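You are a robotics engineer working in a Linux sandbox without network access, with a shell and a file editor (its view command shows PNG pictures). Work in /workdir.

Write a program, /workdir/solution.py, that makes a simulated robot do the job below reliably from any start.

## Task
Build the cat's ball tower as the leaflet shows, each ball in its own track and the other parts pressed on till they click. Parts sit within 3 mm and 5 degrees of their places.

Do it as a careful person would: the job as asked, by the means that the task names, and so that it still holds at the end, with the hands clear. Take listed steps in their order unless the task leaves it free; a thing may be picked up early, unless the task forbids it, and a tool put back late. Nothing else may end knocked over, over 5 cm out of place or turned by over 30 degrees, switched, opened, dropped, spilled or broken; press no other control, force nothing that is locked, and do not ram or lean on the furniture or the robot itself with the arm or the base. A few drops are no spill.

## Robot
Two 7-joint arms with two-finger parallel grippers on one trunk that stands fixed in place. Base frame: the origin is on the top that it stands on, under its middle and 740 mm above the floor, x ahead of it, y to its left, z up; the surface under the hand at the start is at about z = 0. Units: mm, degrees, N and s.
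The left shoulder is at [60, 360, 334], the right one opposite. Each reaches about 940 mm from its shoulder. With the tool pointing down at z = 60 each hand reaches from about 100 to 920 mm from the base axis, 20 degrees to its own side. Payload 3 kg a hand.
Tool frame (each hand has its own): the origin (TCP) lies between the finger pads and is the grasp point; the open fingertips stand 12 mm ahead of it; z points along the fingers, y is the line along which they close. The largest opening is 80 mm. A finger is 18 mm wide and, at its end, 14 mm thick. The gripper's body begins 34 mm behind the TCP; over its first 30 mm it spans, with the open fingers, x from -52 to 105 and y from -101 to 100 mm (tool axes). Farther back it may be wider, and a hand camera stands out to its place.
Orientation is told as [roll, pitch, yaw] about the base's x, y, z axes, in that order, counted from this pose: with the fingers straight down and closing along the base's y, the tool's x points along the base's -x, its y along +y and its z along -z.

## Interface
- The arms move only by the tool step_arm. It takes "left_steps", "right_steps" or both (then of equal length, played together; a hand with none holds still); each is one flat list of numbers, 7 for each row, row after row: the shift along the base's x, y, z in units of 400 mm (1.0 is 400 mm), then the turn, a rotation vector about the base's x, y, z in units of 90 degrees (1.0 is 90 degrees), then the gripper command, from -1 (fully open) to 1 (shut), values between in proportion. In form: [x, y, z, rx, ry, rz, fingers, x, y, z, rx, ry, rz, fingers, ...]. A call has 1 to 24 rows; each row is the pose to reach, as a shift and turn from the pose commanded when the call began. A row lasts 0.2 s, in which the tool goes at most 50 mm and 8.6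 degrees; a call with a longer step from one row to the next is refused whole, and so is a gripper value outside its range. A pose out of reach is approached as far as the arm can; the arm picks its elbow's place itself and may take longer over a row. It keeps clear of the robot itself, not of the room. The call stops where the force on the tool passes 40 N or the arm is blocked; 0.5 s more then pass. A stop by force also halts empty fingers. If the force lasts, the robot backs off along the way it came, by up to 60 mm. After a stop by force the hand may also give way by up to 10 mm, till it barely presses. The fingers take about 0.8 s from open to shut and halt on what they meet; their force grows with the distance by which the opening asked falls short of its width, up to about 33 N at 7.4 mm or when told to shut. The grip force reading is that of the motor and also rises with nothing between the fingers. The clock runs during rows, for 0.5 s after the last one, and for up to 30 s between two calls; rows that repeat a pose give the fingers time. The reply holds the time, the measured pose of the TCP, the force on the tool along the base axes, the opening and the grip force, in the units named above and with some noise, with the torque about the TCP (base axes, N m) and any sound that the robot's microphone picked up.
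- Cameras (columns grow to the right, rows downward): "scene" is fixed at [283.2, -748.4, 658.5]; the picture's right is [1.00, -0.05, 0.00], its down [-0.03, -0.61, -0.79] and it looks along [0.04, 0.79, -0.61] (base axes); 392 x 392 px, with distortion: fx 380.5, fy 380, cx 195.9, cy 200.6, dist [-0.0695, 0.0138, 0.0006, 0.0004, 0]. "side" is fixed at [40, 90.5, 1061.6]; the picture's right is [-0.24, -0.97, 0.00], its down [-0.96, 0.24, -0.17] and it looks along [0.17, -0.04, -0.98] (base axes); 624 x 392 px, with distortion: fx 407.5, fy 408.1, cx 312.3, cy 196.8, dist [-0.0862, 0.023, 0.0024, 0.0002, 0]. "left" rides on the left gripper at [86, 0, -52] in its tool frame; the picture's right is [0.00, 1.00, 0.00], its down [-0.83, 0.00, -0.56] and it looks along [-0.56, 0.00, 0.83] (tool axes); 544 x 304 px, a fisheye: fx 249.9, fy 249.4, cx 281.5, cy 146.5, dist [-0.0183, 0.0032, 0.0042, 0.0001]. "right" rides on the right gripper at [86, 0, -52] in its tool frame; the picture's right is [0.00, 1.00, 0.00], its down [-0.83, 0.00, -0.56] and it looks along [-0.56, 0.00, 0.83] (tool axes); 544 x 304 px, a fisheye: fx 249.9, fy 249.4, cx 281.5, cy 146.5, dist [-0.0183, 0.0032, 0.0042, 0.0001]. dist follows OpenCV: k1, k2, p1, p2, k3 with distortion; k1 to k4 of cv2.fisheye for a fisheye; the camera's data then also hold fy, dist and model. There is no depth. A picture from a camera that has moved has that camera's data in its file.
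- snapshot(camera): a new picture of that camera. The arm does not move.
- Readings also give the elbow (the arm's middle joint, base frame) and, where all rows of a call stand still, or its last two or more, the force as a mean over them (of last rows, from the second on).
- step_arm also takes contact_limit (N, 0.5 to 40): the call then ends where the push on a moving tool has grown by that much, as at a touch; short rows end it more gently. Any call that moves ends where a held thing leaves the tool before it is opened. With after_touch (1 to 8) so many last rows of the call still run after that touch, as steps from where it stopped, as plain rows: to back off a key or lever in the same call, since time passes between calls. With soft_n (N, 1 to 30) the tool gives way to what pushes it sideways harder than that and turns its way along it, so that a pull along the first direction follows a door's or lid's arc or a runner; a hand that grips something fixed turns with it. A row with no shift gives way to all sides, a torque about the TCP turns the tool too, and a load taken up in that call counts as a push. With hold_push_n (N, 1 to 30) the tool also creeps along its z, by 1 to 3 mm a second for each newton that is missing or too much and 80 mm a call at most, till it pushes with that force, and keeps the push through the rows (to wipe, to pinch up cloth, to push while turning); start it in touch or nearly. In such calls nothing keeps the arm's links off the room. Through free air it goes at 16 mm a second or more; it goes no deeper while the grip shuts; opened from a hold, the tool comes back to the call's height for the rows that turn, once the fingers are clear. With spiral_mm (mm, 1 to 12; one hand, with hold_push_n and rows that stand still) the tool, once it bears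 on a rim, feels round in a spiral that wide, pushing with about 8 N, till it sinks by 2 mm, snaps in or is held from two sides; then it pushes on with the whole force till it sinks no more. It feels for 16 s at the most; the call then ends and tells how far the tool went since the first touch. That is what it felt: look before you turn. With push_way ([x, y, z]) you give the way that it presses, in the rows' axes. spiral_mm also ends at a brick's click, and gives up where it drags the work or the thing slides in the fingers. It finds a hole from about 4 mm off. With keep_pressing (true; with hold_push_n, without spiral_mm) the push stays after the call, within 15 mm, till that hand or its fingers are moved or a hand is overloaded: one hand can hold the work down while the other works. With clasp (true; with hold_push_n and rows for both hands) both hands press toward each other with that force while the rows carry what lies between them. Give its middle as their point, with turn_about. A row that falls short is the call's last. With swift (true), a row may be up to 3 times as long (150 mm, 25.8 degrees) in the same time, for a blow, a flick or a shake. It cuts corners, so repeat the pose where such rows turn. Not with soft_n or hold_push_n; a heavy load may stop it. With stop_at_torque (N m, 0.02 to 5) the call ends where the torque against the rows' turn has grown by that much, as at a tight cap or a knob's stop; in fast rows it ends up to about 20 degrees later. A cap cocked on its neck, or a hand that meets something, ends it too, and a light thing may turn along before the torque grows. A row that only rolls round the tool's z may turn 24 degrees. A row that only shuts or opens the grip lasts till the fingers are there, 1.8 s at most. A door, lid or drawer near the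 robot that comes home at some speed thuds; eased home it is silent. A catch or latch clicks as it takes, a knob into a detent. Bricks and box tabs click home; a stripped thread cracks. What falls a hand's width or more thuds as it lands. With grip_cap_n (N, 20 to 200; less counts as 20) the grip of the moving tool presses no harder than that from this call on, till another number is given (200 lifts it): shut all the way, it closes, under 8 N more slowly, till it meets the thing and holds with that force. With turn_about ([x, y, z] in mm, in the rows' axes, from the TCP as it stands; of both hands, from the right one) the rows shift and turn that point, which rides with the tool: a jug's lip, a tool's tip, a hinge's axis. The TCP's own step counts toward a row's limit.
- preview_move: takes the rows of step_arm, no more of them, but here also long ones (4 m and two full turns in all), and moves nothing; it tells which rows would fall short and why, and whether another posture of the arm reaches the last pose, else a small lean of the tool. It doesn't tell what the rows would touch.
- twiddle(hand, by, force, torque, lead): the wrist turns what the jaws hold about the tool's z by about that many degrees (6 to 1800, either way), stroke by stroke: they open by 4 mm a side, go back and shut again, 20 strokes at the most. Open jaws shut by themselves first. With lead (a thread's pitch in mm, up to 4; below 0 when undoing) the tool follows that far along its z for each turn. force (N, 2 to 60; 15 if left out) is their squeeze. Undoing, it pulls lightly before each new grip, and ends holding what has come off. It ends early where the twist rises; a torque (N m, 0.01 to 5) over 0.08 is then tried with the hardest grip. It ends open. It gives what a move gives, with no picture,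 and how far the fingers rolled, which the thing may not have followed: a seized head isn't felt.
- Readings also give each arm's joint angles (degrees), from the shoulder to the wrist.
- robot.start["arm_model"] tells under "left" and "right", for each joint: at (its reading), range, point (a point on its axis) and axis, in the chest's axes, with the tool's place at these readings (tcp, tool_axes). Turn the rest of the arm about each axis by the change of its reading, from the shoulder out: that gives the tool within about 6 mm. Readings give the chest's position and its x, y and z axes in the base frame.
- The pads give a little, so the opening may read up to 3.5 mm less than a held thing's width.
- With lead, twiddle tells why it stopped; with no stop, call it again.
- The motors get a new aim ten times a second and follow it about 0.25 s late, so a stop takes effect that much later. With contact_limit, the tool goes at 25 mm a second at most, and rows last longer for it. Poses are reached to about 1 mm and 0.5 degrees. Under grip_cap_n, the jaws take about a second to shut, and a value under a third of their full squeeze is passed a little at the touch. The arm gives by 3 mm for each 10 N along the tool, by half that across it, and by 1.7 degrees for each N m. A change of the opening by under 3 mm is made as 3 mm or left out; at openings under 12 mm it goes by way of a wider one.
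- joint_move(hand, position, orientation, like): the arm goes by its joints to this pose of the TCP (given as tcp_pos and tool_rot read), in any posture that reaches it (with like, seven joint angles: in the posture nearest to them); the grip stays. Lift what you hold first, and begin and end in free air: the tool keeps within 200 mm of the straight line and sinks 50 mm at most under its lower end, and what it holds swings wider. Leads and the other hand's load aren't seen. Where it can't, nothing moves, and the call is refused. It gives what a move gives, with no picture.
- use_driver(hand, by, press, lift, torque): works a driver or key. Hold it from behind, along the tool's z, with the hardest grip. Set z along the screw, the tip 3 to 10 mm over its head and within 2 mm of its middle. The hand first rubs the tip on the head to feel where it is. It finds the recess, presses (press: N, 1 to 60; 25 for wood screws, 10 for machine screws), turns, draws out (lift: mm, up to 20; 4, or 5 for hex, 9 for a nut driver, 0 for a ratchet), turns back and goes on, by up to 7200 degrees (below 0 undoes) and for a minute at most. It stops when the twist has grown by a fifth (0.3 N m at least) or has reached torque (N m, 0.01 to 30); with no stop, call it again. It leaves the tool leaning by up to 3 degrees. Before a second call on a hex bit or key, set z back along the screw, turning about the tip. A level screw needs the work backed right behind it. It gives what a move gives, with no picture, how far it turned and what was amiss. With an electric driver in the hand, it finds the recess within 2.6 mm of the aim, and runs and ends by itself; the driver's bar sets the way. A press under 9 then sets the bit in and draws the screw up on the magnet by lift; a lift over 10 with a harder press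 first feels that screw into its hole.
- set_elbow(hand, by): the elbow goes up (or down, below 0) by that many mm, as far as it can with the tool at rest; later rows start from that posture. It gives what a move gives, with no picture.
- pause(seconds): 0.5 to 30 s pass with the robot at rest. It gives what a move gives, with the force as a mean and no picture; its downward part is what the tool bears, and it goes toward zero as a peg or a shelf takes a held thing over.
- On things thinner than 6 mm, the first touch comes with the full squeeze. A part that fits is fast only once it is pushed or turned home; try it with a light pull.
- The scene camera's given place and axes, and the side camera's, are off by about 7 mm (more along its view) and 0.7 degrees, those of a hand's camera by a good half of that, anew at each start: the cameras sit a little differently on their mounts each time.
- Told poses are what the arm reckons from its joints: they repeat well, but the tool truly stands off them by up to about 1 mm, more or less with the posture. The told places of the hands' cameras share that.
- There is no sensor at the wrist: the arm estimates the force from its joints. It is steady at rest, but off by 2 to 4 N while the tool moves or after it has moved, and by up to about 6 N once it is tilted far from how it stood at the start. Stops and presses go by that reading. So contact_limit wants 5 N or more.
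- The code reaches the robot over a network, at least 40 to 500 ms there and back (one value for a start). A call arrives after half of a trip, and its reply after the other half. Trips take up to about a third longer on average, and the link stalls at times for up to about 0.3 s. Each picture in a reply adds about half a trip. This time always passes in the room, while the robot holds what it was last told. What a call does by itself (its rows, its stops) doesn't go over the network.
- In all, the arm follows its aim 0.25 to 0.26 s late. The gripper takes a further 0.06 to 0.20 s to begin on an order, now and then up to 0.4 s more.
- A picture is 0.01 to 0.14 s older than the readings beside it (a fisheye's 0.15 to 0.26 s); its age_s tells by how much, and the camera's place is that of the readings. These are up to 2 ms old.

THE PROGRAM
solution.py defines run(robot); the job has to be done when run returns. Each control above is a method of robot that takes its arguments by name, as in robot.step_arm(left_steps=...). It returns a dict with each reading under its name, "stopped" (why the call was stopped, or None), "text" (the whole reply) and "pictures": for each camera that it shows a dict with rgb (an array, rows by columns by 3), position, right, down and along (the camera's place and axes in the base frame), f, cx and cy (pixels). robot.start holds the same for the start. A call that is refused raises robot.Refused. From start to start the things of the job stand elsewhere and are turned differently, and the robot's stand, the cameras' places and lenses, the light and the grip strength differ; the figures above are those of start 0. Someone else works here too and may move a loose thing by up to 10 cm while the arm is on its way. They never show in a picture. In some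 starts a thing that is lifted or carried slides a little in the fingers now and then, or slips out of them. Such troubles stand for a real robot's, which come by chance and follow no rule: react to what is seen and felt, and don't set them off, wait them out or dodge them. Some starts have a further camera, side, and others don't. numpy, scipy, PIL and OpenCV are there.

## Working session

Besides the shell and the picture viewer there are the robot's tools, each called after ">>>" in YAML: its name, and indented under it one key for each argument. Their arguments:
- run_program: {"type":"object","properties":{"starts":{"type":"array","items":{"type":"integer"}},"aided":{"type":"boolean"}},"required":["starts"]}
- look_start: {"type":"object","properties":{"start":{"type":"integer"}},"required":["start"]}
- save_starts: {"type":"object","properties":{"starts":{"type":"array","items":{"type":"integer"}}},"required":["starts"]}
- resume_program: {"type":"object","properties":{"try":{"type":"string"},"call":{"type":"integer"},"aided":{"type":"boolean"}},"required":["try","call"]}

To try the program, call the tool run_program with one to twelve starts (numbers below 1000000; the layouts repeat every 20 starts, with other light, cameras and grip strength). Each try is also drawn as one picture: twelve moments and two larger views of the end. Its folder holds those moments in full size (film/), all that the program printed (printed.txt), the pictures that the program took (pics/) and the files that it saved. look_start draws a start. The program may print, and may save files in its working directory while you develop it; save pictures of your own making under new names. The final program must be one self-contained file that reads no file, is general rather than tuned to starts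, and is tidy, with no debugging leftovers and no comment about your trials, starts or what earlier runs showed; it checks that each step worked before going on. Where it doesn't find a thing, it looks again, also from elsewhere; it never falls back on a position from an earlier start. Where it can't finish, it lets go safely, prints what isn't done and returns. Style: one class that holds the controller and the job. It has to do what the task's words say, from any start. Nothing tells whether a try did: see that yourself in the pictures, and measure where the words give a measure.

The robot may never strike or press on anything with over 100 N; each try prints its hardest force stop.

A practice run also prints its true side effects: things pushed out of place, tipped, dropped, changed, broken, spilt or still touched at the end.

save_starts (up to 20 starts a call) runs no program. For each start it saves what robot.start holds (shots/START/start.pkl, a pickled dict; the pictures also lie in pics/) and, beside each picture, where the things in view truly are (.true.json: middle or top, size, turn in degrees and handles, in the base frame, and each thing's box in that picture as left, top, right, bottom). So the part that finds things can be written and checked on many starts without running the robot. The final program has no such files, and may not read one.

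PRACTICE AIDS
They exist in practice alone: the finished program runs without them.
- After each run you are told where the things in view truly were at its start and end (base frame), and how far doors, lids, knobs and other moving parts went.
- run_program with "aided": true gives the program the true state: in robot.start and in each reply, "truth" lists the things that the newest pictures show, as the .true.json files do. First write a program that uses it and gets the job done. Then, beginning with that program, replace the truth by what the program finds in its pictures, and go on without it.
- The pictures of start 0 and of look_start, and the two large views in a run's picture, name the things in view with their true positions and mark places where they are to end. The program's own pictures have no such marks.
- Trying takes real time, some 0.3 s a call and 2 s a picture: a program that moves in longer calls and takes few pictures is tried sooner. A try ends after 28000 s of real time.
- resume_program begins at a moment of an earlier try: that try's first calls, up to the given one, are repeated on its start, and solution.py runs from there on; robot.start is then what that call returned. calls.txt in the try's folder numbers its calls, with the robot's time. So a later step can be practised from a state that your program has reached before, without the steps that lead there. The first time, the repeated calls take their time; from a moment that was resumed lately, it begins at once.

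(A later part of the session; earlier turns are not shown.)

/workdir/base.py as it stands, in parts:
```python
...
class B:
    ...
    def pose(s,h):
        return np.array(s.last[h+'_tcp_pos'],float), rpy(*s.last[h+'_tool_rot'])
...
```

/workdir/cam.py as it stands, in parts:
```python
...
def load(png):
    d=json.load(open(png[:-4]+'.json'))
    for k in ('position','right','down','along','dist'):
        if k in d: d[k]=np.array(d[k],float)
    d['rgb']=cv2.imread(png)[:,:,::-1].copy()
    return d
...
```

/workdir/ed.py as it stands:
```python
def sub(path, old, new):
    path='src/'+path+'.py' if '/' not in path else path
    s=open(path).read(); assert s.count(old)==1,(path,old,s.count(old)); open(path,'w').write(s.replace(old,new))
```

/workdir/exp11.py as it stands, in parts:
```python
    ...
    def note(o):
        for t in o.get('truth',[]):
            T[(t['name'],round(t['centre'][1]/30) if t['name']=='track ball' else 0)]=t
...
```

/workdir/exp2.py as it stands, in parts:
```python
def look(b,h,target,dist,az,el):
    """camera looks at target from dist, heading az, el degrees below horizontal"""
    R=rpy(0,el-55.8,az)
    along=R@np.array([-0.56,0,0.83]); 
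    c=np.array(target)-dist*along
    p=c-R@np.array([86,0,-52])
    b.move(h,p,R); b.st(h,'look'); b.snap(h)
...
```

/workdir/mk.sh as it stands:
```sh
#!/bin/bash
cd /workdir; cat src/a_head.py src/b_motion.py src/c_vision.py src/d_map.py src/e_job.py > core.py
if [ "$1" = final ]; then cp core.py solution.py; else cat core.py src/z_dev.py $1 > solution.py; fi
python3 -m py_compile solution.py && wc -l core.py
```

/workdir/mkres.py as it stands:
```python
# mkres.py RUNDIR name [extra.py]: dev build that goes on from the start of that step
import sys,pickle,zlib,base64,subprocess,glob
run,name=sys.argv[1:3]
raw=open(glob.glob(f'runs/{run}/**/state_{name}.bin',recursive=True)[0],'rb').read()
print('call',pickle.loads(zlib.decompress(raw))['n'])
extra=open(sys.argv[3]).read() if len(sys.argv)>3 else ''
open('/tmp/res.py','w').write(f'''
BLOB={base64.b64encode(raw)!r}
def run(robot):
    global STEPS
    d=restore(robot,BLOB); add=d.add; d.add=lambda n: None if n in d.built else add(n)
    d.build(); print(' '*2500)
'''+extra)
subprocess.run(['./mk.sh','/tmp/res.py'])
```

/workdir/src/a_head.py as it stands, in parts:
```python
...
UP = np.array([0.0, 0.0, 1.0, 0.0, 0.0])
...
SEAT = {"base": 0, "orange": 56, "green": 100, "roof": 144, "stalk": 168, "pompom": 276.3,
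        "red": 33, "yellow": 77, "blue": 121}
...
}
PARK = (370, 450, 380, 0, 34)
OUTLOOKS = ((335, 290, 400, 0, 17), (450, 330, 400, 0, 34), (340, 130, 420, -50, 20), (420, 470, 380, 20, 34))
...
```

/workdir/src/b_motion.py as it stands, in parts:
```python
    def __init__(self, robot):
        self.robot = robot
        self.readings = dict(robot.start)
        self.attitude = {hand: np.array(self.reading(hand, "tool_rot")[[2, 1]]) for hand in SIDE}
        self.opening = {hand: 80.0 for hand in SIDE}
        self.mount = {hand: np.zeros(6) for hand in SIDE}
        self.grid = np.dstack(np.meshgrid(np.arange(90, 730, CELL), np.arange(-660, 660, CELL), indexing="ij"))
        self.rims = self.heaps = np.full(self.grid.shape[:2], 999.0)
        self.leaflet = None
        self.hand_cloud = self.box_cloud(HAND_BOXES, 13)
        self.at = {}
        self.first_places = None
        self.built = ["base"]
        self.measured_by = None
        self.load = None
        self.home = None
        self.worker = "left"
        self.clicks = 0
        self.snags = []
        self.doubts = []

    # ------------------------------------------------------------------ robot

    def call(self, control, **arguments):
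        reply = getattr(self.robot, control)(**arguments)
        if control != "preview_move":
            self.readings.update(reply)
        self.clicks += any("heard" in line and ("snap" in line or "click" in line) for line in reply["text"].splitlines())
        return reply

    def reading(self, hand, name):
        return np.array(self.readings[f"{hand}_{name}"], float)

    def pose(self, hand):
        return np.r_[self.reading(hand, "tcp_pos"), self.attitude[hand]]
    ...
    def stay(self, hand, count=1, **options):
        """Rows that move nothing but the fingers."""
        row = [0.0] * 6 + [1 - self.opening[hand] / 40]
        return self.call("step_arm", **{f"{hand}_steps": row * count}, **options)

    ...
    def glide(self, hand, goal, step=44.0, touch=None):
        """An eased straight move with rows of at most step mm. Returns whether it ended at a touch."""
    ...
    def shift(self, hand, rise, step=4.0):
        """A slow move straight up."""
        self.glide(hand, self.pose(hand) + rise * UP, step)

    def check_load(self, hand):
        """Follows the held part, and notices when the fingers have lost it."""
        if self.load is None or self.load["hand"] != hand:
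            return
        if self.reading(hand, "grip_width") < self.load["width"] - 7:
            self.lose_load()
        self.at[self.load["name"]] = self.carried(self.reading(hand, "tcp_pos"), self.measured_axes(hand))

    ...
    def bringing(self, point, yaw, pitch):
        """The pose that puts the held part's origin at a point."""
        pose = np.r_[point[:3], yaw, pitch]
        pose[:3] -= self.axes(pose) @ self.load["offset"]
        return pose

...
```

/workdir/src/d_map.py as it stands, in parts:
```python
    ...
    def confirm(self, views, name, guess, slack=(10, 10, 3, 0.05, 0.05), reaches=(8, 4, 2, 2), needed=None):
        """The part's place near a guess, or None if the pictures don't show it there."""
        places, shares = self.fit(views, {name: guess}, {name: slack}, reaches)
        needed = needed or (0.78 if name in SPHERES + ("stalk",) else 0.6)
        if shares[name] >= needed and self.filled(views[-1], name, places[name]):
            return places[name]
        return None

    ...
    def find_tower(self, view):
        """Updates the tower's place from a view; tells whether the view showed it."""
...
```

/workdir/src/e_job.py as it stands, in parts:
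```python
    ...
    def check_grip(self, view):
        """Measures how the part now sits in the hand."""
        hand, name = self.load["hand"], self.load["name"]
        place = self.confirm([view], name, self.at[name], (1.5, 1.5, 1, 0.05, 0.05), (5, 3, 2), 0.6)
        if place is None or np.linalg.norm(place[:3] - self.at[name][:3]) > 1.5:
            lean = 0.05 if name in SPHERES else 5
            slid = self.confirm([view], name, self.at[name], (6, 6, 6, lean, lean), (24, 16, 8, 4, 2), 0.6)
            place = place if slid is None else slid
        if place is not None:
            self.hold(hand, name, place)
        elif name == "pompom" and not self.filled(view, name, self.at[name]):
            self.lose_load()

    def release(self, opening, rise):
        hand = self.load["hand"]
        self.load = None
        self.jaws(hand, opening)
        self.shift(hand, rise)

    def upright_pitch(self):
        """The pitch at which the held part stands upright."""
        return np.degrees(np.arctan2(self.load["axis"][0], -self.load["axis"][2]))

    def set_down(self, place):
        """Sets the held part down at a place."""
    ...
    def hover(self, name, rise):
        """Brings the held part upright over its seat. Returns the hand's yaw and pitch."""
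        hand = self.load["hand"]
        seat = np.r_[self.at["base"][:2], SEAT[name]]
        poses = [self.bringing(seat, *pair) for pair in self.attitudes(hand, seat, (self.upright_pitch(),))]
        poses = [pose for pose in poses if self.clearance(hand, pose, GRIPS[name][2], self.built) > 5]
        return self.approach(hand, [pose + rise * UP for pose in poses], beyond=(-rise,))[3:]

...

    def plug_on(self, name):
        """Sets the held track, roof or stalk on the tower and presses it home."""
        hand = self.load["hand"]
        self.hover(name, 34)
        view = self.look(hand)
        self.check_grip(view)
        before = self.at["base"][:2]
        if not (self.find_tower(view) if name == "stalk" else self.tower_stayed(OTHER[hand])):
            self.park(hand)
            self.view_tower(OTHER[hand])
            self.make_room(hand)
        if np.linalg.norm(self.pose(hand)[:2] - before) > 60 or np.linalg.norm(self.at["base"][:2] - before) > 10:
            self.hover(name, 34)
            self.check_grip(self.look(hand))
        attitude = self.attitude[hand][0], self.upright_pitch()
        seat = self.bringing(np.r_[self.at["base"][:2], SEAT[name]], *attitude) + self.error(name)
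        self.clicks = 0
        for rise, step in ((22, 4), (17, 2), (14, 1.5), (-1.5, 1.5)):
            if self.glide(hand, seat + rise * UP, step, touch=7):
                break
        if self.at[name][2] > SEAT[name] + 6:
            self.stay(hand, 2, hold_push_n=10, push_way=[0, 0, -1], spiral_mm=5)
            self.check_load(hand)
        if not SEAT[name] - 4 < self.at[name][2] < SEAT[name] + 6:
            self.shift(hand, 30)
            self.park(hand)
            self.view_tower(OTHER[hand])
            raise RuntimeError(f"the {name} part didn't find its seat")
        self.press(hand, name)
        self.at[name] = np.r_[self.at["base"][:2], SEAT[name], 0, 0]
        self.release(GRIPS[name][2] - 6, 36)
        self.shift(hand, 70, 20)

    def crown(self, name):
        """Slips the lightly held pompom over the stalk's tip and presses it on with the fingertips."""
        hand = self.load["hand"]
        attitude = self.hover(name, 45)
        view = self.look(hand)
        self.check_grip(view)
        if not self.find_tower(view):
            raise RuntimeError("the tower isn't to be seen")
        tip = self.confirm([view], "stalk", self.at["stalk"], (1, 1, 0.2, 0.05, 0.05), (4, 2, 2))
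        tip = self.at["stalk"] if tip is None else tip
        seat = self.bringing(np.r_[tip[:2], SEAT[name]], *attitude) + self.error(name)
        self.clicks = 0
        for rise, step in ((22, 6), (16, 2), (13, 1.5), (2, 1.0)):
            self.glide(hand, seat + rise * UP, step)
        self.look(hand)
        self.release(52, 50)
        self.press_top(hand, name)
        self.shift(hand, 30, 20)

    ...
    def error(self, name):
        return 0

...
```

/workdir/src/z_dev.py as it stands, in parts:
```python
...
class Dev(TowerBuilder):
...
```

```bash
cd /workdir && python3 - <<'E'
from ed import sub
sub('a_head','CHANNEL = {"red": 80.0','CHANNEL = {"red": 78.0')
E
cat > exp22.py <<'E'
_plug=Dev.plug_on
def plug(s,name):
    if name!='stalk': return _plug(s,name)
    hand=s.load['hand']; s.hover(name,34); view=s.look(hand); s.check_grip(view); s.find_tower(view)
    att=s.attitude[hand][0], s.upright_pitch()
    seat=s.bringing(np.r_[s.at['base'][:2],SEAT[name]],*att)
    c,n=np.cos(np.radians(att[0])),np.sin(np.radians(att[0]))
    s.glide(hand,seat+22*UP,4)
    for ax in ((c,n),(-n,c)):
        for d in (-2.5,-2,-1.5,-1,-.5,0,.5,1,1.5,2,2.5):
            o=np.r_[d*np.array(ax),0,0,0]
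            s.glide(hand,seat+o+15*UP,2)
            t=s.glide(hand,seat+o+6*UP,1.0,touch=5)
            print('PROBE',np.round(ax,2),d,t,s.pose(hand)[:3]-seat[:3]-o[:3],s.reading(hand,'force'),s.reading(hand,'ft_torque'))
            s.glide(hand,np.r_[s.pose(hand)[:2],seat[2]+15,s.pose(hand)[3:]],2)
    s.glide(hand,seat+34*UP,4)
    s.check_grip(s.look(hand))
    raise SystemExit
Dev.plug_on=plug
_run=run
def run(robot):
    try: _run(robot)
    except SystemExit: print(' '*2500)
E
python3 mkres.py 027_start0 stalk exp22.py
```

```text
1160 core.py
call 210
```

>>> resume_program:
  try: "027_start0"
  call: 210
  aided: true

```text
start 0: the program ran to its end; ended at 503 s after 83 calls; force stops 1, the hardest at 49 N; side effects: cat stalk is still touched; picture: runs/028_start0/film.png
truly, at the start (base frame, mm): cat tower base middle [239.0, 24.0, 34.0], turned 101.0 degrees; track ball middle [193.0, 322.0, 22.0], turned -90.0 degrees; track ball middle [193.0, 247.0, 22.0], turned -90.0 degrees; track ball middle [193.0, 397.0, 22.0], turned -90.0 degrees; middle ball track middle [348.0, 332.0, 32.0], turned -90.0 degrees; upper ball track middle [377.0, -297.0, 32.0], turned -88.0 degrees; tower roof middle [226.0, -213.0, 22.0], turned -88.0 degrees; spring stalk middle [215.0, -347.0, 58.0], turned -88.0 degrees; felt pompom middle [409.0, -52.0, 17.0], turned 160.0 degrees; cat tower leaflet middle [586.0, 60.0, 133.0], turned -91.0 degrees; first cat tower tray middle [298.0, 312.0, 6.0], turned -90.0 degrees; blue t-shirt middle [299.0, 556.0, 39.0], its own corners (two of the hem, then the upper outer ends) [[303.0, 478.0, 7.0], [272.0, 561.0, 2.0], [398.0, 575.0, 1.0], [227.0, 499.0, 3.0]], the middle of its top edge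 [374.0, 616.0, 7.0], 15% lying open; second cat tower tray middle [308.0, -259.0, 9.0], turned -88.0 degrees
truly, at the end (base frame, mm): cat tower base middle [239.0, 25.0, 34.0], turned 101.0 degrees; track ball middle [183.0, 80.0, 33.0], turned -108.0 degrees; track ball middle [183.0, 58.0, 77.0], turned -109.0 degrees; track ball middle [193.0, 53.0, 121.0], turned -130.0 degrees; middle ball track middle [239.0, 25.0, 84.0], turned -120.0 degrees; upper ball track middle [239.0, 25.0, 128.0], turned -58.0 degrees; tower roof middle [239.0, 25.0, 162.0], turned -74.0 degrees; spring stalk middle [238.0, 25.0, 254.0], turned -58.0 degrees; felt pompom middle [409.0, -52.0, 17.0], turned 160.0 degrees; blue t-shirt middle [299.0, 556.0, 39.0], its own corners (two of the hem, then the upper outer ends) [[303.0, 478.0, 7.0], [272.0, 561.0, 2.0], [398.0, 575.0, 1.0], [227.0, 499.0, 3.0]], the middle of its top edge [374.0, 616.0, 7.0], 15% lying open; cat tower leaflet middle [586.0, 60.0, 133.0], turned -91.0 degrees; first cat tower tray middle [298.0, 312.0, 6.0], turned -90.0 degrees; second cat tower tray middle [308.0, -259.0, 9.0], turned -88.0 degrees
```

```bash
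cd /workdir && cut -c1-200 runs/028_start0/printed.txt | grep -v "^ *$"
```

```text
  [210] walled stalk False 1.7
== [210] t=363.3 add stalk
    [214] fit stalk r1 [ 215.07 -345.34    5.99   -0.01   -0.  ] 1.00 err [ 0.07  1.66 -0.51] tilt 0
    [216] fit stalk r2 [ 214.8  -345.46    5.96   -0.04   -0.02] 1.00 err [-0.2   1.54 -0.54] tilt 0
  [220] hold stalk off [-69.6   0.   59. ] axis [ 0.77 -0.   -0.64] w 12.5 pose [ 215.1 -344.9   97.2    0.    50. ]
    [224] fit stalk r1 [237.15  25.7  202.52   0.08   0.12] 0.84 err [-0.85  0.7   0.02] tilt 1
  [224] hold stalk off [-69.21   0.78  59.52] axis [ 0.77  0.   -0.64] w 12.5 pose [238.6   25.4  293.8   30.    49.92]
    [224] fit roof r1 [238.69  25.82 144.15   0.    -0.  ] 1.00 err [-0.31  0.82  0.15] tilt 0
PROBE [0.87 0.5 ] -2.5 True [ 0.52 -0.19 12.32] [2.4 2.9 2.2] [-0.09  0.23  0.22]
PROBE [0.87 0.5 ] -2 True [ 0.19  0.16 11.92] [2.2 1.4 0.3] [ 0.01  0.38 -0.01]
PROBE [0.87 0.5 ] -1.5 True [ 0.25  0.01 12.12] [4.3 2.9 1.5] [-0.25  0.39 -0.04]
PROBE [0.87 0.5 ] -1 True [ 0.02 -0.24 11.92] [1.1 3.6 0.2] [-0.18  0.27  0.11]
PROBE [0.87 0.5 ] -0.5 False [ 0.19 -0.29  5.62] [1.7 2.4 0.9] [-0.03  0.29  0.2 ]
PROBE [0.87 0.5 ] 0 False [-0.05 -0.24  5.92] [1.6 0.9 2.6] [ 0.04  0.15 -0.09]
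PROBE [0.87 0.5 ] 0.5 False [0.42 0.21 5.72] [1.9 1.6 1.1] [0.02 0.15 0.03]
PROBE [0.87 0.5 ] 1 False [0.09 0.16 5.42] [2.1 2.3 1.3] [ 0.    0.25 -0.23]
PROBE [0.87 0.5 ] 1.5 False [-0.35 -0.19  6.22] [0.  1.8 0.1] [0.06 0.39 0.11]
PROBE [0.87 0.5 ] 2 False [ 0.02 -0.24  6.92] [1.3 0.4 0.6] [ 0.06  0.53 -0.06]
PROBE [0.87 0.5 ] 2.5 False [ 0.59 -0.49  5.92] [1.  1.8 0.6] [0.09 0.42 0.23]
PROBE [-0.5   0.87] -2.5 True [ 0.2  -0.08 12.22] [2.4 2.8 2.2] [0.01 0.44 0.26]
PROBE [-0.5   0.87] -2 True [-0.35  0.69 12.12] [1.2 1.1 1.3] [-0.18  0.29 -0.17]
PROBE [-0.5   0.87] -1.5 True [ 0.1  -0.04 12.12] [ 1.6  1.  -0.4] [ 0.06  0.63 -0.12]
PROBE [-0.5   0.87] -1 True [ 0.15  0.52 12.02] [2.2 1.  1.4] [ 0.    0.28 -0.16]
PROBE [-0.5   0.87] -0.5 True [ 0.2   0.89 11.92] [0.6 2.5 1.5] [-0.26  0.14  0.21]
PROBE [-0.5   0.87] 0 True [ 0.25 -0.04 12.02] [1.1 0.7 0.7] [ 0.01  0.34 -0.09]
PROBE [-0.5   0.87] 0.5 True [ 0.5  -0.28 12.02] [1.9 2.  3.5] [-0.09  0.23  0.06]
PROBE [-0.5   0.87] 1 True [ 0.15  0.39 12.12] [ 1.  -1.2  3. ] [ 0.26  0.27 -0.08]
PROBE [-0.5   0.87] 1.5 True [ 0.4   0.26 12.12] [1.3 0.7 2. ] [ 0.08  0.26 -0.11]
PROBE [-0.5   0.87] 2 True [ 0.55 -0.17 12.02] [0.  0.9 1.5] [0.07 0.21 0.08]
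PROBE [-0.5   0.87] 2.5 True [ 0.    0.39 12.12] [0.7 1.  1.5] [-0.02  0.15 -0.15]
    [293] fit stalk r1 [237.63  25.81 204.41   0.16   0.11] 0.76 err [-0.37  0.81  1.91] tilt 2
    [293] fit stalk r1 [236.25  24.41 204.15  -0.85   1.45] 0.81 err [-1.75 -0.59  1.65] tilt 2
  [293] hold stalk off [-66.04   0.98  60.61] axis [ 0.75  0.   -0.67] w 12.5 pose [240.2   25.2  293.7   30.    49.93]
```

```bash
cd /workdir && cat exp21.py; cat > exp23.py <<'E'
def crown(s,name):
    hand=s.load['hand']; att=s.hover(name,45); view=s.look(hand); s.check_grip(view); s.find_tower(view)
    tip=s.confirm([view], "stalk", s.at["stalk"], (1, 1, 0.2, 0.05, 0.05), (4, 2, 2))
    seat=s.bringing(np.r_[tip[:2],SEAT[name]],*att)
    c,n=np.cos(np.radians(att[0])),np.sin(np.radians(att[0]))
    s.glide(hand,seat+22*UP,4)
    for d in (0,1,-1,1.5,-1.5,2,-2,3,-3):
        for ax in ((c,n),(-n,c)):
            o=np.r_[d*np.array(ax),0,0,0]
            s.glide(hand,seat+o+15*UP,2)
            t=s.glide(hand,seat+o+3*UP,1.0,touch=5)
            print('PROBE',np.round(ax,2),d,t,s.pose(hand)[:3]-seat[:3]-o[:3],s.reading(hand,'force'),s.reading(hand,'grip_width'),s.reading(hand,'finger_force'))
            s.check_grip(s.look(hand))
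            s.glide(hand,np.r_[s.pose(hand)[:2],seat[2]+15,s.pose(hand)[3:]],2)
    s.glide(hand,seat+34*UP,4)
    s.check_grip(s.look(hand))
    raise SystemExit
Dev.crown=crown
_run=run
def run(robot):
    try: _run(robot)
    except SystemExit: print(' '*2500)
E
python3 mkres.py 027_start0 pompom exp23.py
```

```text
def run(robot):
    d=Dev(robot); d.survey()
    d.park('right'); d.park('left')
    for name in ('red','blue'):
      place=d.at[name]; print(name,place)
      for hand in ('left','right'):
        print(hand)
        for pitch in (-20,-10,0,10,20,30,40,45,50,55,60,70):
            line=f'{pitch:4d} '
            for yaw in range(-120,121,15):
                pose=np.r_[place[:3],yaw,pitch]; pose[:3]-=7*d.axes(pose)[:,2]
                room=min(d.clearance(hand,pose+r*UP,52,(name,)) for r in (0,30,65))
                wp=[np.r_[d.pose(hand)[:3],yaw,pitch]] if 0 else []
                poses=[]; before=d.pose(hand)
                for p in [pose+300*UP+[40,0,0,0,0],pose+105*UP,pose+50*UP,pose]:
                    c=1+int(np.linalg.norm(p[:3]-before[:3])/150+np.linalg.norm(p[3:]-before[3:])/50)
                    poses+=list(np.linspace(before,p,c+1)[1:]); before=p
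                t=robot.preview_move(**d.rows(hand,poses))['text']
                ok='ok' if 'short' not in t else ('an' if 'another posture' in t else '--')
                line+=f'{ok}{room:4.0f} '
                if yaw==0 and pitch in(0,40) and name=='red': print('      ',t[:400].replace('\n','|'))
            print(line)
    print(' '*2500)
1160 core.py
call 268
```

>>> resume_program:
  try: "027_start0"
  call: 268
  aided: true

```text
start 0: the program ran to its end; ended at 666 s after 92 calls; force stops 0; side effects: cat pompom is still touched; picture: runs/029_start0/film.png
truly, at the start (base frame, mm): cat tower base middle [239.0, 24.0, 34.0], turned 101.0 degrees; track ball middle [193.0, 322.0, 22.0], turned -90.0 degrees; track ball middle [193.0, 247.0, 22.0], turned -90.0 degrees; track ball middle [193.0, 397.0, 22.0], turned -90.0 degrees; middle ball track middle [348.0, 332.0, 32.0], turned -90.0 degrees; upper ball track middle [377.0, -297.0, 32.0], turned -88.0 degrees; tower roof middle [226.0, -213.0, 22.0], turned -88.0 degrees; spring stalk middle [215.0, -347.0, 58.0], turned -88.0 degrees; felt pompom middle [409.0, -52.0, 17.0], turned 160.0 degrees; cat tower leaflet middle [586.0, 60.0, 133.0], turned -91.0 degrees; first cat tower tray middle [298.0, 312.0, 6.0], turned -90.0 degrees; blue t-shirt middle [299.0, 556.0, 39.0], its own corners (two of the hem, then the upper outer ends) [[303.0, 478.0, 7.0], [272.0, 561.0, 2.0], [398.0, 575.0, 1.0], [227.0, 499.0, 3.0]], the middle of its top edge [374.0, 616.0, 7.0], 15% lying open; second cat tower tray middle [308.0, -259.0, 9.0], turned -88.0 degrees
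truly, at the end (base frame, mm): cat tower base middle [239.0, 25.0, 34.0], turned 101.0 degrees; track ball middle [183.0, 80.0, 33.0], turned -108.0 degrees; track ball middle [183.0, 58.0, 77.0], turned -109.0 degrees; track ball middle [193.0, 53.0, 121.0], turned -130.0 degrees; middle ball track middle [239.0, 25.0, 84.0], turned -120.0 degrees; upper ball track middle [239.0, 25.0, 128.0], turned -58.0 degrees; tower roof middle [239.0, 25.0, 162.0], turned -74.0 degrees; spring stalk middle [239.0, 25.0, 220.0], turned -49.0 degrees; felt pompom middle [238.0, 25.0, 320.0], turned 68.0 degrees; blue t-shirt middle [299.0, 556.0, 39.0], its own corners (two of the hem, then the upper outer ends) [[303.0, 478.0, 7.0], [272.0, 561.0, 2.0], [398.0, 575.0, 1.0], [227.0, 499.0, 3.0]], the middle of its top edge [374.0, 616.0, 7.0], 15% lying open; first cat tower tray middle [298.0, 312.0, 6.0], turned -90.0 degrees; cat tower leaflet middle [586.0, 60.0, 133.0], turned -91.0 degrees; second cat tower tray middle [308.0, -259.0, 9.0], turned -88.0 degrees
```

```bash
cd /workdir && cut -c1-170 runs/029_start0/printed.txt | grep -v "^ *$\|\] hold"
```

```text
== [268] t=500.2 add pompom
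    [273] fit pompom r1 [409.37 -53.35  17.54  -0.     0.  ] 0.99 err [ 0.37 -1.35  1.54] tilt 0
    [275] fit pompom r2 [409.25 -53.41  16.52  -0.     0.  ] 1.00 err [ 0.25 -1.41  0.52] tilt 0
    [285] fit pompom r1 [238.32  26.78 320.75   0.2    0.24] 0.91 err [-0.68  0.78 -0.25] tilt 0
    [285] fit roof r1 [238.39  25.91 144.05   0.    -0.01] 1.00 err [-0.61  0.91  0.05] tilt 0
    [285] fit stalk r1 [238.22  26.05 167.9    0.02  -0.04] 0.98 err [-0.78  1.05 -0.6 ] tilt 0
PROBE [0.87 0.5 ] 0 False [-0.08  0.24  2.65] [1.4 0.7 2.9] 33.3 0.3
    [289] fit pompom r1 [238.17  26.18 278.85   0.65   0.26] 0.93 err [-0.83  0.18 -0.15] tilt 0
PROBE [-0.5   0.87] 0 True [ 0.12 -0.26  3.65] [-0.7  2.9  1.2] 33.3 1.9
    [293] fit pompom r1 [238.66  25.92 279.81   0.1   -0.17] 0.92 err [-0.34  0.92 -0.19] tilt 2
PROBE [0.87 0.5 ] 1 False [1.16 0.04 4.35] [-0.2  1.6  1.8] 33.3 1.2
    [297] fit pompom r1 [240.16  26.86 280.51   0.1   -0.17] 0.87 err [-0.84  0.86 -0.49] tilt 9
PROBE [-0.5   0.87] 1 True [-0.18 -0.33  8.25] [1.1 1.  1.7] 33.3 0.8
    [301] fit pompom r1 [237.72  26.9  285.03   0.1   -0.17] 0.91 err [-0.28  0.9  -0.97] tilt 1
PROBE [0.87 0.5 ] -1 False [-0.11  0.24  3.05] [ 0.1 -0.1  1.7] 33.3 1.4
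    [305] fit pompom r1 [237.37  25.74 280.11   0.1   -0.17] 0.95 err [ 0.37  0.74 -0.89] tilt 5
PROBE [-0.5   0.87] -1 False [-0.58  0.6   3.15] [1.2 1.4 1.3] 33.3 1.0
    [309] fit pompom r1 [238.34  25.67 280.52   0.15   0.33] 0.93 err [ 0.34  0.67 -0.48] tilt 3
PROBE [0.87 0.5 ] 1.5 False [-0.08  0.29  3.25] [1.  0.6 2.4] 33.3 1.1
    [313] fit pompom r1 [239.38  26.72 280.36   0.39   0.12] 0.86 err [-0.62  0.72 -0.64] tilt 6
PROBE [-0.5   0.87] 1.5 True [ 0.27 -0.06  8.05] [1.  0.6 2.4] 33.3 0.4
    [317] fit pompom r1 [237.66  27.38 285.41   0.27  -0.07] 0.89 err [-0.34  0.38 -0.59] tilt 2
PROBE [0.87 0.5 ] -1.5 False [-0.38  0.09  3.35] [0.1 1.4 2. ] 33.3 1.0
    [321] fit pompom r1 [236.62  25.53 281.14   0.27  -0.07] 0.95 err [-0.38  0.53 -0.86] tilt 7
PROBE [-0.5   0.87] -1.5 False [-0.03  0.33  3.45] [-1.3  2.5  0.9] 33.3 1.4
    [325] fit pompom r1 [239.13  24.98 282.4    0.25   0.15] 0.94 err [ 0.13  0.98 -0.6 ] tilt 4
PROBE [0.87 0.5 ] 2 False [0.29 0.24 2.35] [0.5 1.5 2.5] 33.3 0.7
    [329] fit pompom r1 [241.19  27.95 283.91   0.25   0.15] 0.85 err [ 0.19  0.95 -1.09] tilt 7
    [329] fit pompom r1 [240.68  27.66 284.97   0.25   0.15] 0.84 err [-0.32  0.66 -0.03] tilt 7
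PROBE [-0.5   0.87] 2 False [0.22 0.9  3.65] [-0.9  1.   4.3] 33.3 0.7
    [333] fit pompom r1 [237.56  28.84 286.77   0.26   0.15] 0.80 err [-0.44  0.84 -0.23] tilt 5
PROBE [0.87 0.5 ] -2 True [-0.45 -0.26  3.35] [0.6 1.6 2.4] 33.3 1.1
    [337] fit pompom r1 [235.89  24.85 286.98   0.26   0.15] 0.79 err [-0.11  0.85 -1.02] tilt 2
PROBE [-0.5   0.87] -2 False [-0.28 -0.03  3.15] [-0.1  0.7  1.9] 33.3 1.1
    [341] fit pompom r1 [238.6   24.43 286.98   0.26   0.15] 0.82 err [-0.4   0.43 -0.02] tilt 1
PROBE [0.87 0.5 ] 3 False [-0.18  0.24  2.85] [ 0.1 -0.4  1.8] 33.3 1.4
    [345] fit pompom r1 [240.47  27.98 286.94   0.26   0.15] 0.79 err [-0.53  0.98 -0.06] tilt 2
PROBE [-0.5   0.87] 3 False [0.12 0.44 3.35] [0.3 1.6 1.8] 33.3 1.4
    [349] fit pompom r1 [236.53  29.22 287.57   0.26   0.15] 0.81 err [-0.47  1.22 -0.43] tilt 2
PROBE [0.87 0.5 ] -3 False [0.22 0.24 3.05] [0.3 0.9 0.6] 33.3 0.7
    [353] fit pompom r1 [235.45  24.88 287.18   0.26   0.14] 0.81 err [-0.55  0.88  0.18] tilt 1
PROBE [-0.5   0.87] -3 False [-0.38 -0.07  3.05] [ 0.1  1.8 -0.2] 33.3 0.6
    [357] fit pompom r1 [239.22  23.71 287.24   0.26   0.14] 0.82 err [-0.78  0.71 -0.76] tilt 1
    [360] fit pompom r1 [237.63  26.1  318.58   0.26   0.14] 0.79 err [-0.37  1.1  -0.42] tilt 1
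```

```bash
cd /workdir && python3 - <<'E'
from ed import sub
sub('a_head','PARK = (370','''# Sideways shifts by which a part feels for its seat.
ASIDE = [np.r_[radius * np.cos(angle), radius * np.sin(angle), 0, 0, 0]
         for radius, angles in ((0, [0]), (2, [0, 180, 60, 240, 120, 300]), (3.6, range(30, 360, 60)))
         for angle in np.radians(angles)]
PARK = (370''')
sub('e_job','''        place = self.confirm([view], name, self.at[name], (1.5, 1.5, 1, 0.05, 0.05), (5, 3, 2), 0.6)
''','''        slack = (2, 2, 1, 1.5, 1.5) if name == "stalk" else (1.5, 1.5, 1, 0.05, 0.05)
        place = self.confirm([view], name, self.at[name], slack, (5, 3, 2), 0.6)
''')
sub('e_job','''        for rise, step in ((22, 4), (17, 2), (14, 1.5), (-1.5, 1.5)):
            if self.glide(hand, seat + rise * UP, step, touch=7):
                break
        if self.at[name][2] > SEAT[name] + 6:
            self.stay(hand, 2, hold_push_n=10, push_way=[0, 0, -1], spiral_mm=5)
            self.check_load(hand)
        if not SEAT[name] - 4 < self.at[name][2] < SEAT[name] + 6:
            self.shift(hand, 30)
''','''        if not self.feel_for_seat(hand, name, seat):
            self.shift(hand, 30)
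''')
sub('e_job','''    def plug_on(self, name):''','''    def feel_for_seat(self, hand, name, seat):
        """Lowers the held part, and again a little aside as long as it meets a rim. Tells whether it sank in."""
        self.glide(hand, seat + 22 * UP, 4, touch=7)
        for aside in ASIDE:
            self.glide(hand, seat + aside + 16 * UP, 2, touch=7)
            self.glide(hand, seat + aside - 1.5 * UP, 1.2, touch=6)
            height = self.at[name][2] - SEAT[name]
            self.note("probe", aside[:2], height, self.reading(hand, "force"))
            if height < 6:
                return height > -4
            self.shift(hand, max(16 - height, 3), 2)
        return False

    def plug_on(self, name):''')
sub('e_job','''        seat = self.bringing(np.r_[tip[:2], SEAT[name]], *attitude) + self.error(name)
        self.clicks = 0
        for rise, step in ((22, 6), (16, 2), (13, 1.5), (2, 1.0)):
            self.glide(hand, seat + rise * UP, step)
        self.look(hand)
        self.release(52, 50)
''','''        self.clicks = 0
        for aside in ASIDE[:7]:
            seat = self.bringing(np.r_[tip[:2], SEAT[name]], *attitude) + 0.8 * aside + self.error(name)
            for rise, step in ((22, 6), (14, 2), (6.5, 1)):
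                self.glide(hand, seat + rise * UP, step)
            self.check_grip(self.look(hand))
            self.note("probe", aside[:2], self.at[name][2] - SEAT[name], self.load["offset"])
            if self.at[name][2] < SEAT[name] + 9:
                break
            self.shift(hand, 12)
            if self.load["offset"][2] < -4 or aside is ASIDE[6]:
                self.shift(hand, 30)
                self.set_down(self.home)
                raise RuntimeError("the pompom didn't find the stalk's tip")
        self.shift(hand, SEAT[name] + 2.5 - self.at[name][2], 1)
        self.release(52, 50)
''')
E
cat > exp24.py <<'E'
ERR={'orange':(2.6,0.8),'green':(-1,-2.6),'roof':(-2,2),'stalk':(1.8,-1.8),'pompom':(-2.0,0.8)}
Dev.error=lambda s,n: np.r_[ERR[n],0,0,0]
E
./mk.sh exp24.py
```

```text
1182 core.py
```

>>> run_program:
  starts: [0,8,5]
  aided: true

```text
start 0: the program ran to its end; ended at 601 s after 350 calls; force stops 0; side effects: none; picture: runs/030_start0/film.png
truly, at the start (base frame, mm): cat tower base middle [239.0, 24.0, 34.0], turned 101.0 degrees; track ball middle [193.0, 322.0, 22.0], turned -90.0 degrees; track ball middle [193.0, 247.0, 22.0], turned -90.0 degrees; track ball middle [193.0, 397.0, 22.0], turned -90.0 degrees; middle ball track middle [348.0, 332.0, 32.0], turned -90.0 degrees; upper ball track middle [377.0, -297.0, 32.0], turned -88.0 degrees; tower roof middle [226.0, -213.0, 22.0], turned -88.0 degrees; spring stalk middle [215.0, -347.0, 58.0], turned -88.0 degrees; felt pompom middle [409.0, -52.0, 17.0], turned 160.0 degrees; cat tower leaflet middle [586.0, 60.0, 133.0], turned -91.0 degrees; first cat tower tray middle [298.0, 312.0, 6.0], turned -90.0 degrees; blue t-shirt middle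 [299.0, 556.0, 39.0], its own corners (two of the hem, then the upper outer ends) [[303.0, 478.0, 7.0], [272.0, 561.0, 2.0], [398.0, 575.0, 1.0], [227.0, 499.0, 3.0]], the middle of its top edge [374.0, 616.0, 7.0], 15% lying open; second cat tower tray middle [308.0, -259.0, 9.0], turned -88.0 degrees
truly, at the end (base frame, mm): cat tower base middle [239.0, 25.0, 34.0], turned 100.0 degrees; track ball middle [184.0, 80.0, 33.0], turned -100.0 degrees; track ball middle [183.0, 58.0, 77.0], turned -109.0 degrees; track ball middle [193.0, 53.0, 121.0], turned -131.0 degrees; middle ball track middle [239.0, 25.0, 84.0], turned -121.0 degrees; upper ball track middle [239.0, 25.0, 128.0], turned -59.0 degrees; tower roof middle [239.0, 25.0, 162.0], turned -75.0 degrees; spring stalk middle [239.0, 25.0, 220.0], turned -58.0 degrees; felt pompom middle [239.0, 25.0, 277.0], turned 67.0 degrees; blue t-shirt middle [299.0, 556.0, 39.0], its own corners (two of the hem, then the upper outer ends) [[303.0, 478.0, 7.0], [272.0, 561.0, 2.0], [398.0, 575.0, 1.0], [227.0, 499.0, 3.0]], the middle of its top edge [374.0, 616.0, 7.0], 15% lying open; first cat tower tray middle [298.0, 312.0, 6.0], turned -90.0 degrees; second cat tower tray middle [308.0, -259.0, 9.0], turned -88.0 degrees

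start 8: the program ran to its end; ended at 710 s after 433 calls; force stops 0; side effects: none; picture: runs/030_start8/film.png
truly, at the start (base frame, mm): cat tower base middle [393.0, 11.0, 34.0], turned 93.0 degrees; track ball middle [293.0, 320.0, 22.0], turned -97.0 degrees; track ball middle [284.0, 245.0, 22.0], turned -97.0 degrees; track ball middle [301.0, 394.0, 22.0], turned -97.0 degrees; middle ball track middle [448.0, 312.0, 32.0], turned -97.0 degrees; upper ball track middle [460.0, -321.0, 32.0], turned -94.0 degrees; tower roof middle [319.0, -222.0, 22.0], turned -94.0 degrees; spring stalk middle [294.0, -354.0, 58.0], turned -94.0 degrees; felt pompom middle [432.0, -200.0, 21.0], turned 43.0 degrees; cat tower leaflet middle [686.0, 0.0, 133.0], turned -90.0 degrees; second cat tower tray middle [395.0, -276.0, 9.0], turned -94.0 degrees; first cat tower tray middle [396.0, 298.0, 6.0], turned -97.0 degrees; blue t-shirt middle [399.0, 555.0, 39.0], its own corners (two of the hem, then the upper outer ends) [[403.0, 478.0, 7.0], [372.0, 561.0, 2.0], [499.0, 575.0, 1.0], [327.0, 499.0, 3.0]], the middle of its top edge [474.0, 616.0, 7.0], 15% lying open
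truly, at the end (base frame, mm): cat tower base middle [394.0, 10.0, 34.0], turned 94.0 degrees; track ball middle [327.0, 50.0, 33.0], turned -83.0 degrees; track ball middle [338.0, 43.0, 77.0], turned -112.0 degrees; track ball middle [347.0, 36.0, 121.0], turned 172.0 degrees; middle ball track middle [394.0, 10.0, 84.0], turned -128.0 degrees; upper ball track middle [394.0, 10.0, 128.0], turned -65.0 degrees; tower roof middle [394.0, 10.0, 162.0], turned -79.0 degrees; spring stalk middle [394.0, 10.0, 220.0], turned -64.0 degrees; felt pompom middle [394.0, 10.0, 277.0], turned 58.0 degrees; blue t-shirt middle [399.0, 555.0, 39.0], its own corners (two of the hem, then the upper outer ends) [[403.0, 478.0, 7.0], [372.0, 561.0, 2.0], [499.0, 575.0, 1.0], [327.0, 499.0, 3.0]], the middle of its top edge [474.0, 616.0, 7.0], 15% lying open; first cat tower tray middle [396.0, 297.0, 6.0], turned -97.0 degrees; second cat tower tray middle [395.0, -276.0, 9.0], turned -94.0 degrees

start 5: the program ran to its end; ended at 561 s after 314 calls; force stops 0; side effects: none; picture: runs/030_start5/film.png
truly, at the start (base frame, mm): cat tower base middle [272.0, -30.0, 34.0], turned -87.0 degrees; track ball middle [189.0, 262.0, 22.0], turned -91.0 degrees; track ball middle [188.0, 187.0, 22.0], turned -91.0 degrees; track ball middle [190.0, 337.0, 22.0], turned -91.0 degrees; middle ball track middle [344.0, 270.0, 32.0], turned -91.0 degrees; upper ball track middle [368.0, -365.0, 32.0], turned -85.0 degrees; tower roof middle [212.0, -291.0, 22.0], turned -85.0 degrees; spring stalk middle [210.0, -425.0, 58.0], turned -85.0 degrees; felt pompom middle [272.0, -181.0, 17.0], turned 1.0 degrees; cat tower leaflet middle [587.0, -8.0,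 133.0], turned -89.0 degrees; first cat tower tray middle [294.0, 250.0, 6.0], turned -91.0 degrees; second cat tower tray middle [296.0, -332.0, 9.0], turned -85.0 degrees
truly, at the end (base frame, mm): cat tower base middle [271.0, -30.0, 34.0], turned -87.0 degrees; track ball middle [203.0, 9.0, 33.0], turned -80.0 degrees; track ball middle [214.0, 2.0, 77.0], turned -94.0 degrees; track ball middle [224.0, -5.0, 121.0], turned -116.0 degrees; middle ball track middle [271.0, -30.0, 84.0], turned -106.0 degrees; upper ball track middle [271.0, -30.0, 128.0], turned -55.0 degrees; tower roof middle [271.0, -30.0, 162.0], turned -70.0 degrees; spring stalk middle [271.0, -30.0, 220.0], turned -40.0 degrees; felt pompom middle [271.0, -30.0, 277.0], turned -59.0 degrees; blue t-shirt middle [299.0, 505.0, 39.0], its own corners (two of the hem, then the upper outer ends) [[303.0, 428.0, 7.0], [272.0, 511.0, 2.0], [399.0, 525.0, 1.0], [227.0, 449.0, 3.0]], the middle of its top edge [374.0, 566.0, 7.0], 15% lying open; second cat tower tray middle [296.0, -332.0, 9.0], turned -85.0 degrees; first cat tower tray middle [294.0, 250.0, 6.0], turned -91.0 degrees
```

```bash
cd /workdir; for s in 0 8 5; do echo "## $s"; grep "probe\|adding\|built\|Not on\|No click\|fit stalk" runs/030_start$s/printed.txt | cut -c1-150; done
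```

```text
## 0
    [24] fit stalk l1 [ 217.48 -344.28    5.88   -0.     -0.  ] 1.00 err [ 2.48  2.72 -0.62] tilt 0
    [24] fit stalk r1 [ 215.3  -346.07    5.94    0.      0.01] 1.00 err [ 0.3   0.93 -0.56] tilt 0
  [69] probe [0. 0.] 11.77311396464249 [-1.1  0.2  0.4]
  [72] probe [2. 0.] 11.673113964642482 [-1.1  0.   1.1]
  [75] probe [-2.  0.] 9.277591730753116 [-2. -1.  0.]
  [78] probe [1.   1.73] 11.473115643718216 [-2.1 -0.8 -0.3]
  [81] probe [-1.   -1.73] 11.674041531658759 [-1.9 -0.5  1.4]
  [84] probe [-1.    1.73] 11.57311564371821 [-1.1 -0.1  0.7]
  [87] probe [ 1.   -1.73] 11.277442904142092 [-0.9 -0.8  1.1]
  [90] probe [3.12 1.8 ] 11.577442904142089 [ 0.3 -0.7  0.6]
  [93] probe [0.  3.6] 11.37628623486438 [-1.2  0.   0.4]
  [96] probe [-3.12  1.8 ] 11.577442904142089 [-1.1 -0.1  1.7]
  [99] probe [-3.12 -1.8 ] 2.3787333171451053 [-2.2  0.2 -0.7]
  [168] probe [0. 0.] 2.0404624166446723 [-1.7  3.2  1.9]
  [228] probe [0. 0.] 12.672349285265966 [0.5 2.  2.5]
  [231] probe [2. 0.] 12.372349285266012 [-0.5  0.7  1.8]
  [234] probe [-2.  0.] 12.568420898054711 [-0.7  1.   1.9]
  [237] probe [1.   1.73] 12.574088301379106 [-1.4  0.8  1.5]
  [240] probe [-1.   -1.73] 12.874088301379118 [-0.6  1.7  1.5]
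  [243] probe [-1.    1.73] 12.474088301379112 [-0.3 -0.3  2.2]
  [246] probe [ 1.   -1.73] 9.86712757498114 [1.2 0.  0.9]
  [249] probe [3.12 1.8 ] 12.36773590429496 [0.3 1.9 1.1]
  [252] probe [0.  3.6] 12.567735904294949 [1.7 0.9 1.6]
  [255] probe [-3.12  1.8 ] 12.666399348708637 [-0.2  2.4  0.3]
  [258] probe [-3.12 -1.8 ] 12.774627340376611 [ 0.   2.9 -1.5]
  [261] probe [-0.  -3.6] 2.5695731799294492 [0.5 1.2 1.7]
    [275] fit stalk r1 [ 214.99 -345.47    6.01    0.     -0.  ] 1.00 err [-0.01  1.53 -0.49] tilt 0
    [277] fit stalk r2 [ 214.72 -345.53    6.03    0.01   -0.  ] 1.00 err [-0.28  1.47 -0.47] tilt 0
    [285] fit stalk r1 [238.92  23.17 202.41  -1.06  -1.37] 1.00 err [ 0.92 -0.83 -0.09] tilt 1
  [288] probe [0. 0.] 12.391240919127085 [-0.1  1.5  3.7]
  [291] probe [2. 0.] 12.491240919127165 [2.  2.2 2.6]
  [294] probe [-2.  0.] 12.186821278572836 [0.8 2.7 1.6]
  [297] probe [1.   1.73] 12.393330426293033 [2.7 2.2 3.2]
  [300] probe [-1.   -1.73] 12.488477818803972 [2.6 1.6 3.1]
  [303] probe [-1.    1.73] 1.8893106784801716 [2.5 2.  2. ]
    [312] fit stalk r1 [238.33  25.02 167.97   0.    -0.  ] 1.00 err [-0.67  0.02 -0.53] tilt 0
    [329] fit stalk r1 [238.46  24.91 167.9    0.02  -0.04] 1.00 err [-0.54 -0.09 -0.6 ] tilt 0
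  [333] probe [0. 0.] 6.9973838750813115 [-0.72  1.2   6.89]
The tower is built.
## 8
    [24] fit stalk l1 [ 293.61 -351.07    5.99    0.     -0.  ] 1.00 err [-0.39  2.93 -0.51] tilt 0
    [24] fit stalk r1 [ 295.52 -354.74    5.92   -0.01   -0.  ] 1.00 err [ 1.52 -0.74 -0.58] tilt 0
  [65] probe [0. 0.] 11.255721872326916 [0.2 0.7 1.6]
  [68] probe [2. 0.] 11.059182108401274 [1.1 1.3 2.1]
  [71] probe [-2.  0.] 8.263275828841131 [-1.4 -0.8  1.1]
  [74] probe [1.   1.73] 11.463275828841148 [-1.1 -0.4  2. ]
  [77] probe [-1.   -1.73] 10.748375463204582 [0.2 0.7 3. ]
  [80] probe [-1.    1.73] 11.352144421188186 [-0.9  0.4  3.4]
  [83] probe [ 1.   -1.73] 10.748358962258436 [0.1 1.1 3.3]
  [86] probe [3.12 1.8 ] 11.152144421188183 [-0.2 -0.1  2.7]
  [89] probe [0.  3.6] 11.344764826006354 [-1.9  0.5  1.5]
  [92] probe [-3.12  1.8 ] 10.944764826006349 [-0.8  0.7  2.6]
  [95] probe [-3.12 -1.8 ] 7.5627759453223575 [-1.  -0.9  1.2]
  [98] probe [-0.  -3.6] 10.55529671214552 [-1.4 -1.4  0.8]
  [101] probe [ 3.12 -1.8 ] 10.855296712145531 [-1.  -1.5  2.1]
adding the orange part: the orange part didn't find its seat
  [117] probe [0. 0.] 11.014886327616694 [-0.4 -0.3  2.3]
  [120] probe [2. 0.] 11.114886327616688 [-1.  -1.3  3.1]
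  [123] probe [-2.  0.] 10.69888059271544 [-1.1  0.9  3. ]
  [126] probe [1.   1.73] 11.215949884644445 [0.7 0.1 1.5]
  [129] probe [-1.   -1.73] 11.018963016755237 [ 0.6 -0.6  2.3]
  [132] probe [-1.    1.73] 11.218963016755254 [-0.1  0.3  2.5]
  [135] probe [ 1.   -1.73] 10.906489895432742 [-1.2 -0.2  1.7]
  [138] probe [3.12 1.8 ] 11.216943239775247 [-1.3 -0.3  2.4]
  [141] probe [0.  3.6] 11.316943239775242 [-2.8 -0.2  3.5]
  [144] probe [-3.12  1.8 ] 11.116943239775253 [-1.4 -0.3  4. ]
  [147] probe [-3.12 -1.8 ] 8.316943239775242 [ 0.2 -0.7  4.3]
  [150] probe [-0.  -3.6] 10.816943239775242 [0.3 0.3 1.9]
  [153] probe [ 3.12 -1.8 ] 10.816943239775242 [0.2 0.3 1.1]
adding the orange part: the orange part didn't find its seat
  [169] probe [0. 0.] 11.5034732871882 [0.3 1.2 4. ]
  [172] probe [2. 0.] 11.399844634830288 [0.1 1.5 4.1]
  [175] probe [-2.  0.] 8.715956843492691 [-2.4  1.   2.7]
  [178] probe [1.   1.73] 11.689594180726743 [-0.7 -0.5  2.7]
  [181] probe [-1.   -1.73] 11.084784685686088 [ 0.2 -0.9  2.2]
  [184] probe [-1.    1.73] 11.306676848939986 [-0.8  0.4  3.8]
  [187] probe [ 1.   -1.73] 11.198239272847374 [-0.4  0.1  2.6]
  [190] probe [3.12 1.8 ] 11.494935171406922 [-0.5  0.4  2.3]
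  [193] probe [0.  3.6] 11.587345678593849 [-1.  1.  1.]
  [196] probe [-3.12  1.8 ] 10.305602681412495 [ 0.1 -0.8  0.9]
  [199] probe [-3.12 -1.8 ] 3.8066768489399863 [-1.1 -0.3  1.6]
  [257] probe [0. 0.] 10.278743328925884 [ 1.9  0.7 -1.1]
  [260] probe [2. 0.] 10.877371125201833 [ 0.3  0.7 -1.7]
  [263] probe [-2.  0.] 12.178099089409187 [-0.9 -0.2 -0.1]
  [266] probe [1.   1.73] 1.5720989956040512 [ 0.5 -0.6  1.2]
  [325] probe [0. 0.] 11.592870655555885 [ 1.3 -0.4 -0.5]
  [328] probe [2. 0.] 9.192466636579042 [-0.2 -2.5  0.6]
  [331] probe [-2.  0.] 11.89974032507476 [ 0.5 -1.2  1. ]
  [334] probe [1.   1.73] 11.490902293460636 [ 0.3 -0.3 -0.4]
  [337] probe [-1.   -1.73] 9.584910663767971 [ 1.4  0.2 -1.4]
  [340] probe [-1.    1.73] 11.792466636579064 [0.6 0.9 1. ]
  [343] probe [ 1.   -1.73] 1.3826145560027214 [ 0.  -2.1  0.5]
    [357] fit stalk r1 [ 293.9  -353.37    5.49    0.02   -0.01] 0.95 err [-0.1   0.63 -1.01] tilt 0
    [359] fit stalk r2 [ 293.87 -353.26    4.71    0.06   -0.03] 0.98 err [-0.13  0.74 -1.79] tilt 0
    [367] fit stalk r1 [393.97  10.13 201.71  -0.34  -0.25] 0.86 err [-0.03  0.13 -1.79] tilt 1
  [370] probe [0. 0.] 11.118067981132924 [ 1.1 -0.5  0.3]
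  [373] probe [2. 0.] 11.410746668146487 [-0.1 -1.   0.6]
  [376] probe [-2.  0.] 11.016017848537842 [ 0.5 -0.7  0.8]
  [379] probe [1.   1.73] 11.0127986457762 [ 1.  -0.1  1.5]
  [382] probe [-1.   -1.73] 11.212798645776218 [ 1.6 -0.7  0.8]
  [385] probe [-1.    1.73] 0.3127986457762404 [ 1.2 -0.9  1.7]
    [394] fit stalk r1 [393.75  10.93 167.09   0.01  -0.03] 1.00 err [-0.25  0.93 -1.41] tilt 0
    [411] fit stalk r1 [393.36  10.61 167.87   0.01  -0.04] 0.99 err [-0.64  0.61 -0.63] tilt 0
  [415] probe [0. 0.] 6.811254163882154 [-0.09 -0.22  6.89]
The tower is built.
## 5
    [24] fit stalk r1 [ 209.79 -424.84    5.92   -0.      0.01] 0.97 err [-0.21  0.16 -0.58] tilt 0
  [66] probe [0. 0.] 10.461257385752987 [-1.2 -0.9 -1.5]
  [69] probe [2. 0.] 11.865167069038677 [-2.   0.1  0.3]
  [72] probe [-2.  0.] 1.1630915705587128 [-0.8  0.3  0.7]
  [128] probe [0. 0.] 12.811961320606613 [-0.7 -1.   0.4]
  [131] probe [2. 0.] 13.011961320606616 [ 0.4 -1.1  0.3]
  [134] probe [-2.  0.] 12.812566704018877 [ 0.1 -0.5  1.8]
  [137] probe [1.   1.73] 2.2115224039923476 [0.1 2.4 2. ]
  [196] probe [0. 0.] 11.227261986835686 [ 0.9 -1.4 -0.6]
  [199] probe [2. 0.] 10.227261986835714 [ 1.7 -1.6 -0.2]
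  [202] probe [-2.  0.] 11.42443791094044 [ 0.9 -0.9 -0.7]
  [205] probe [1.   1.73] 11.024437910940435 [ 1.1 -0.3 -0.1]
  [208] probe [-1.   -1.73] 11.028339640169719 [ 1.  -0.2 -0.1]
  [211] probe [-1.    1.73] 11.228339640169708 [ 0.5 -0.1 -1.4]
  [214] probe [ 1.   -1.73] 8.626284469562648 [ 2.3 -1.3 -1.4]
  [217] probe [3.12 1.8 ] 11.325284788910722 [ 1.2 -0.4  0.1]
  [220] probe [0.  3.6] 11.125284788910733 [ 1.8 -2.2 -0.4]
  [223] probe [-3.12  1.8 ] 11.327443042141681 [ 1.9 -2.  -0.3]
  [226] probe [-3.12 -1.8 ] 11.22740199207297 [ 1.7 -2.4  0.1]
  [229] probe [-0.  -3.6] 11.13151680797256 [ 0.9 -1.8  0. ]
  [232] probe [ 3.12 -1.8 ] 0.3254070913281737 [ 1.2 -1.1  0. ]
    [246] fit stalk r1 [ 209.49 -425.      6.31   -0.01    0.03] 1.00 err [-0.51 -0.   -0.19] tilt 0
    [248] fit stalk r2 [ 209.48 -425.16    6.28   -0.02    0.05] 0.91 err [-0.52 -0.16 -0.22] tilt 0
    [256] fit stalk r1 [271.85 -29.77 201.27  -0.41  -0.57] 0.81 err [ 0.85  0.23 -0.23] tilt 1
  [259] probe [0. 0.] 12.25932931076602 [ 1.  -0.8 -0.9]
  [262] probe [2. 0.] 12.160905326934255 [ 0.6 -0.3 -1.1]
  [265] probe [-2.  0.] 12.159329310765997 [ 1.3 -0.8 -1.1]
  [268] probe [1.   1.73] 1.6631139360025031 [ 1.1 -0.6  0.6]
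    [276] fit stalk r1 [271.22 -29.77 167.59   0.01  -0.03] 0.96 err [ 0.22  0.23 -0.91] tilt 0
    [293] fit stalk r1 [271.01 -29.79 167.95   0.01  -0.02] 0.93 err [ 0.01  0.21 -0.55] tilt 0
  [297] probe [0. 0.] 6.052045790452155 [-2.62  0.58  8.32]
The tower is built.
```

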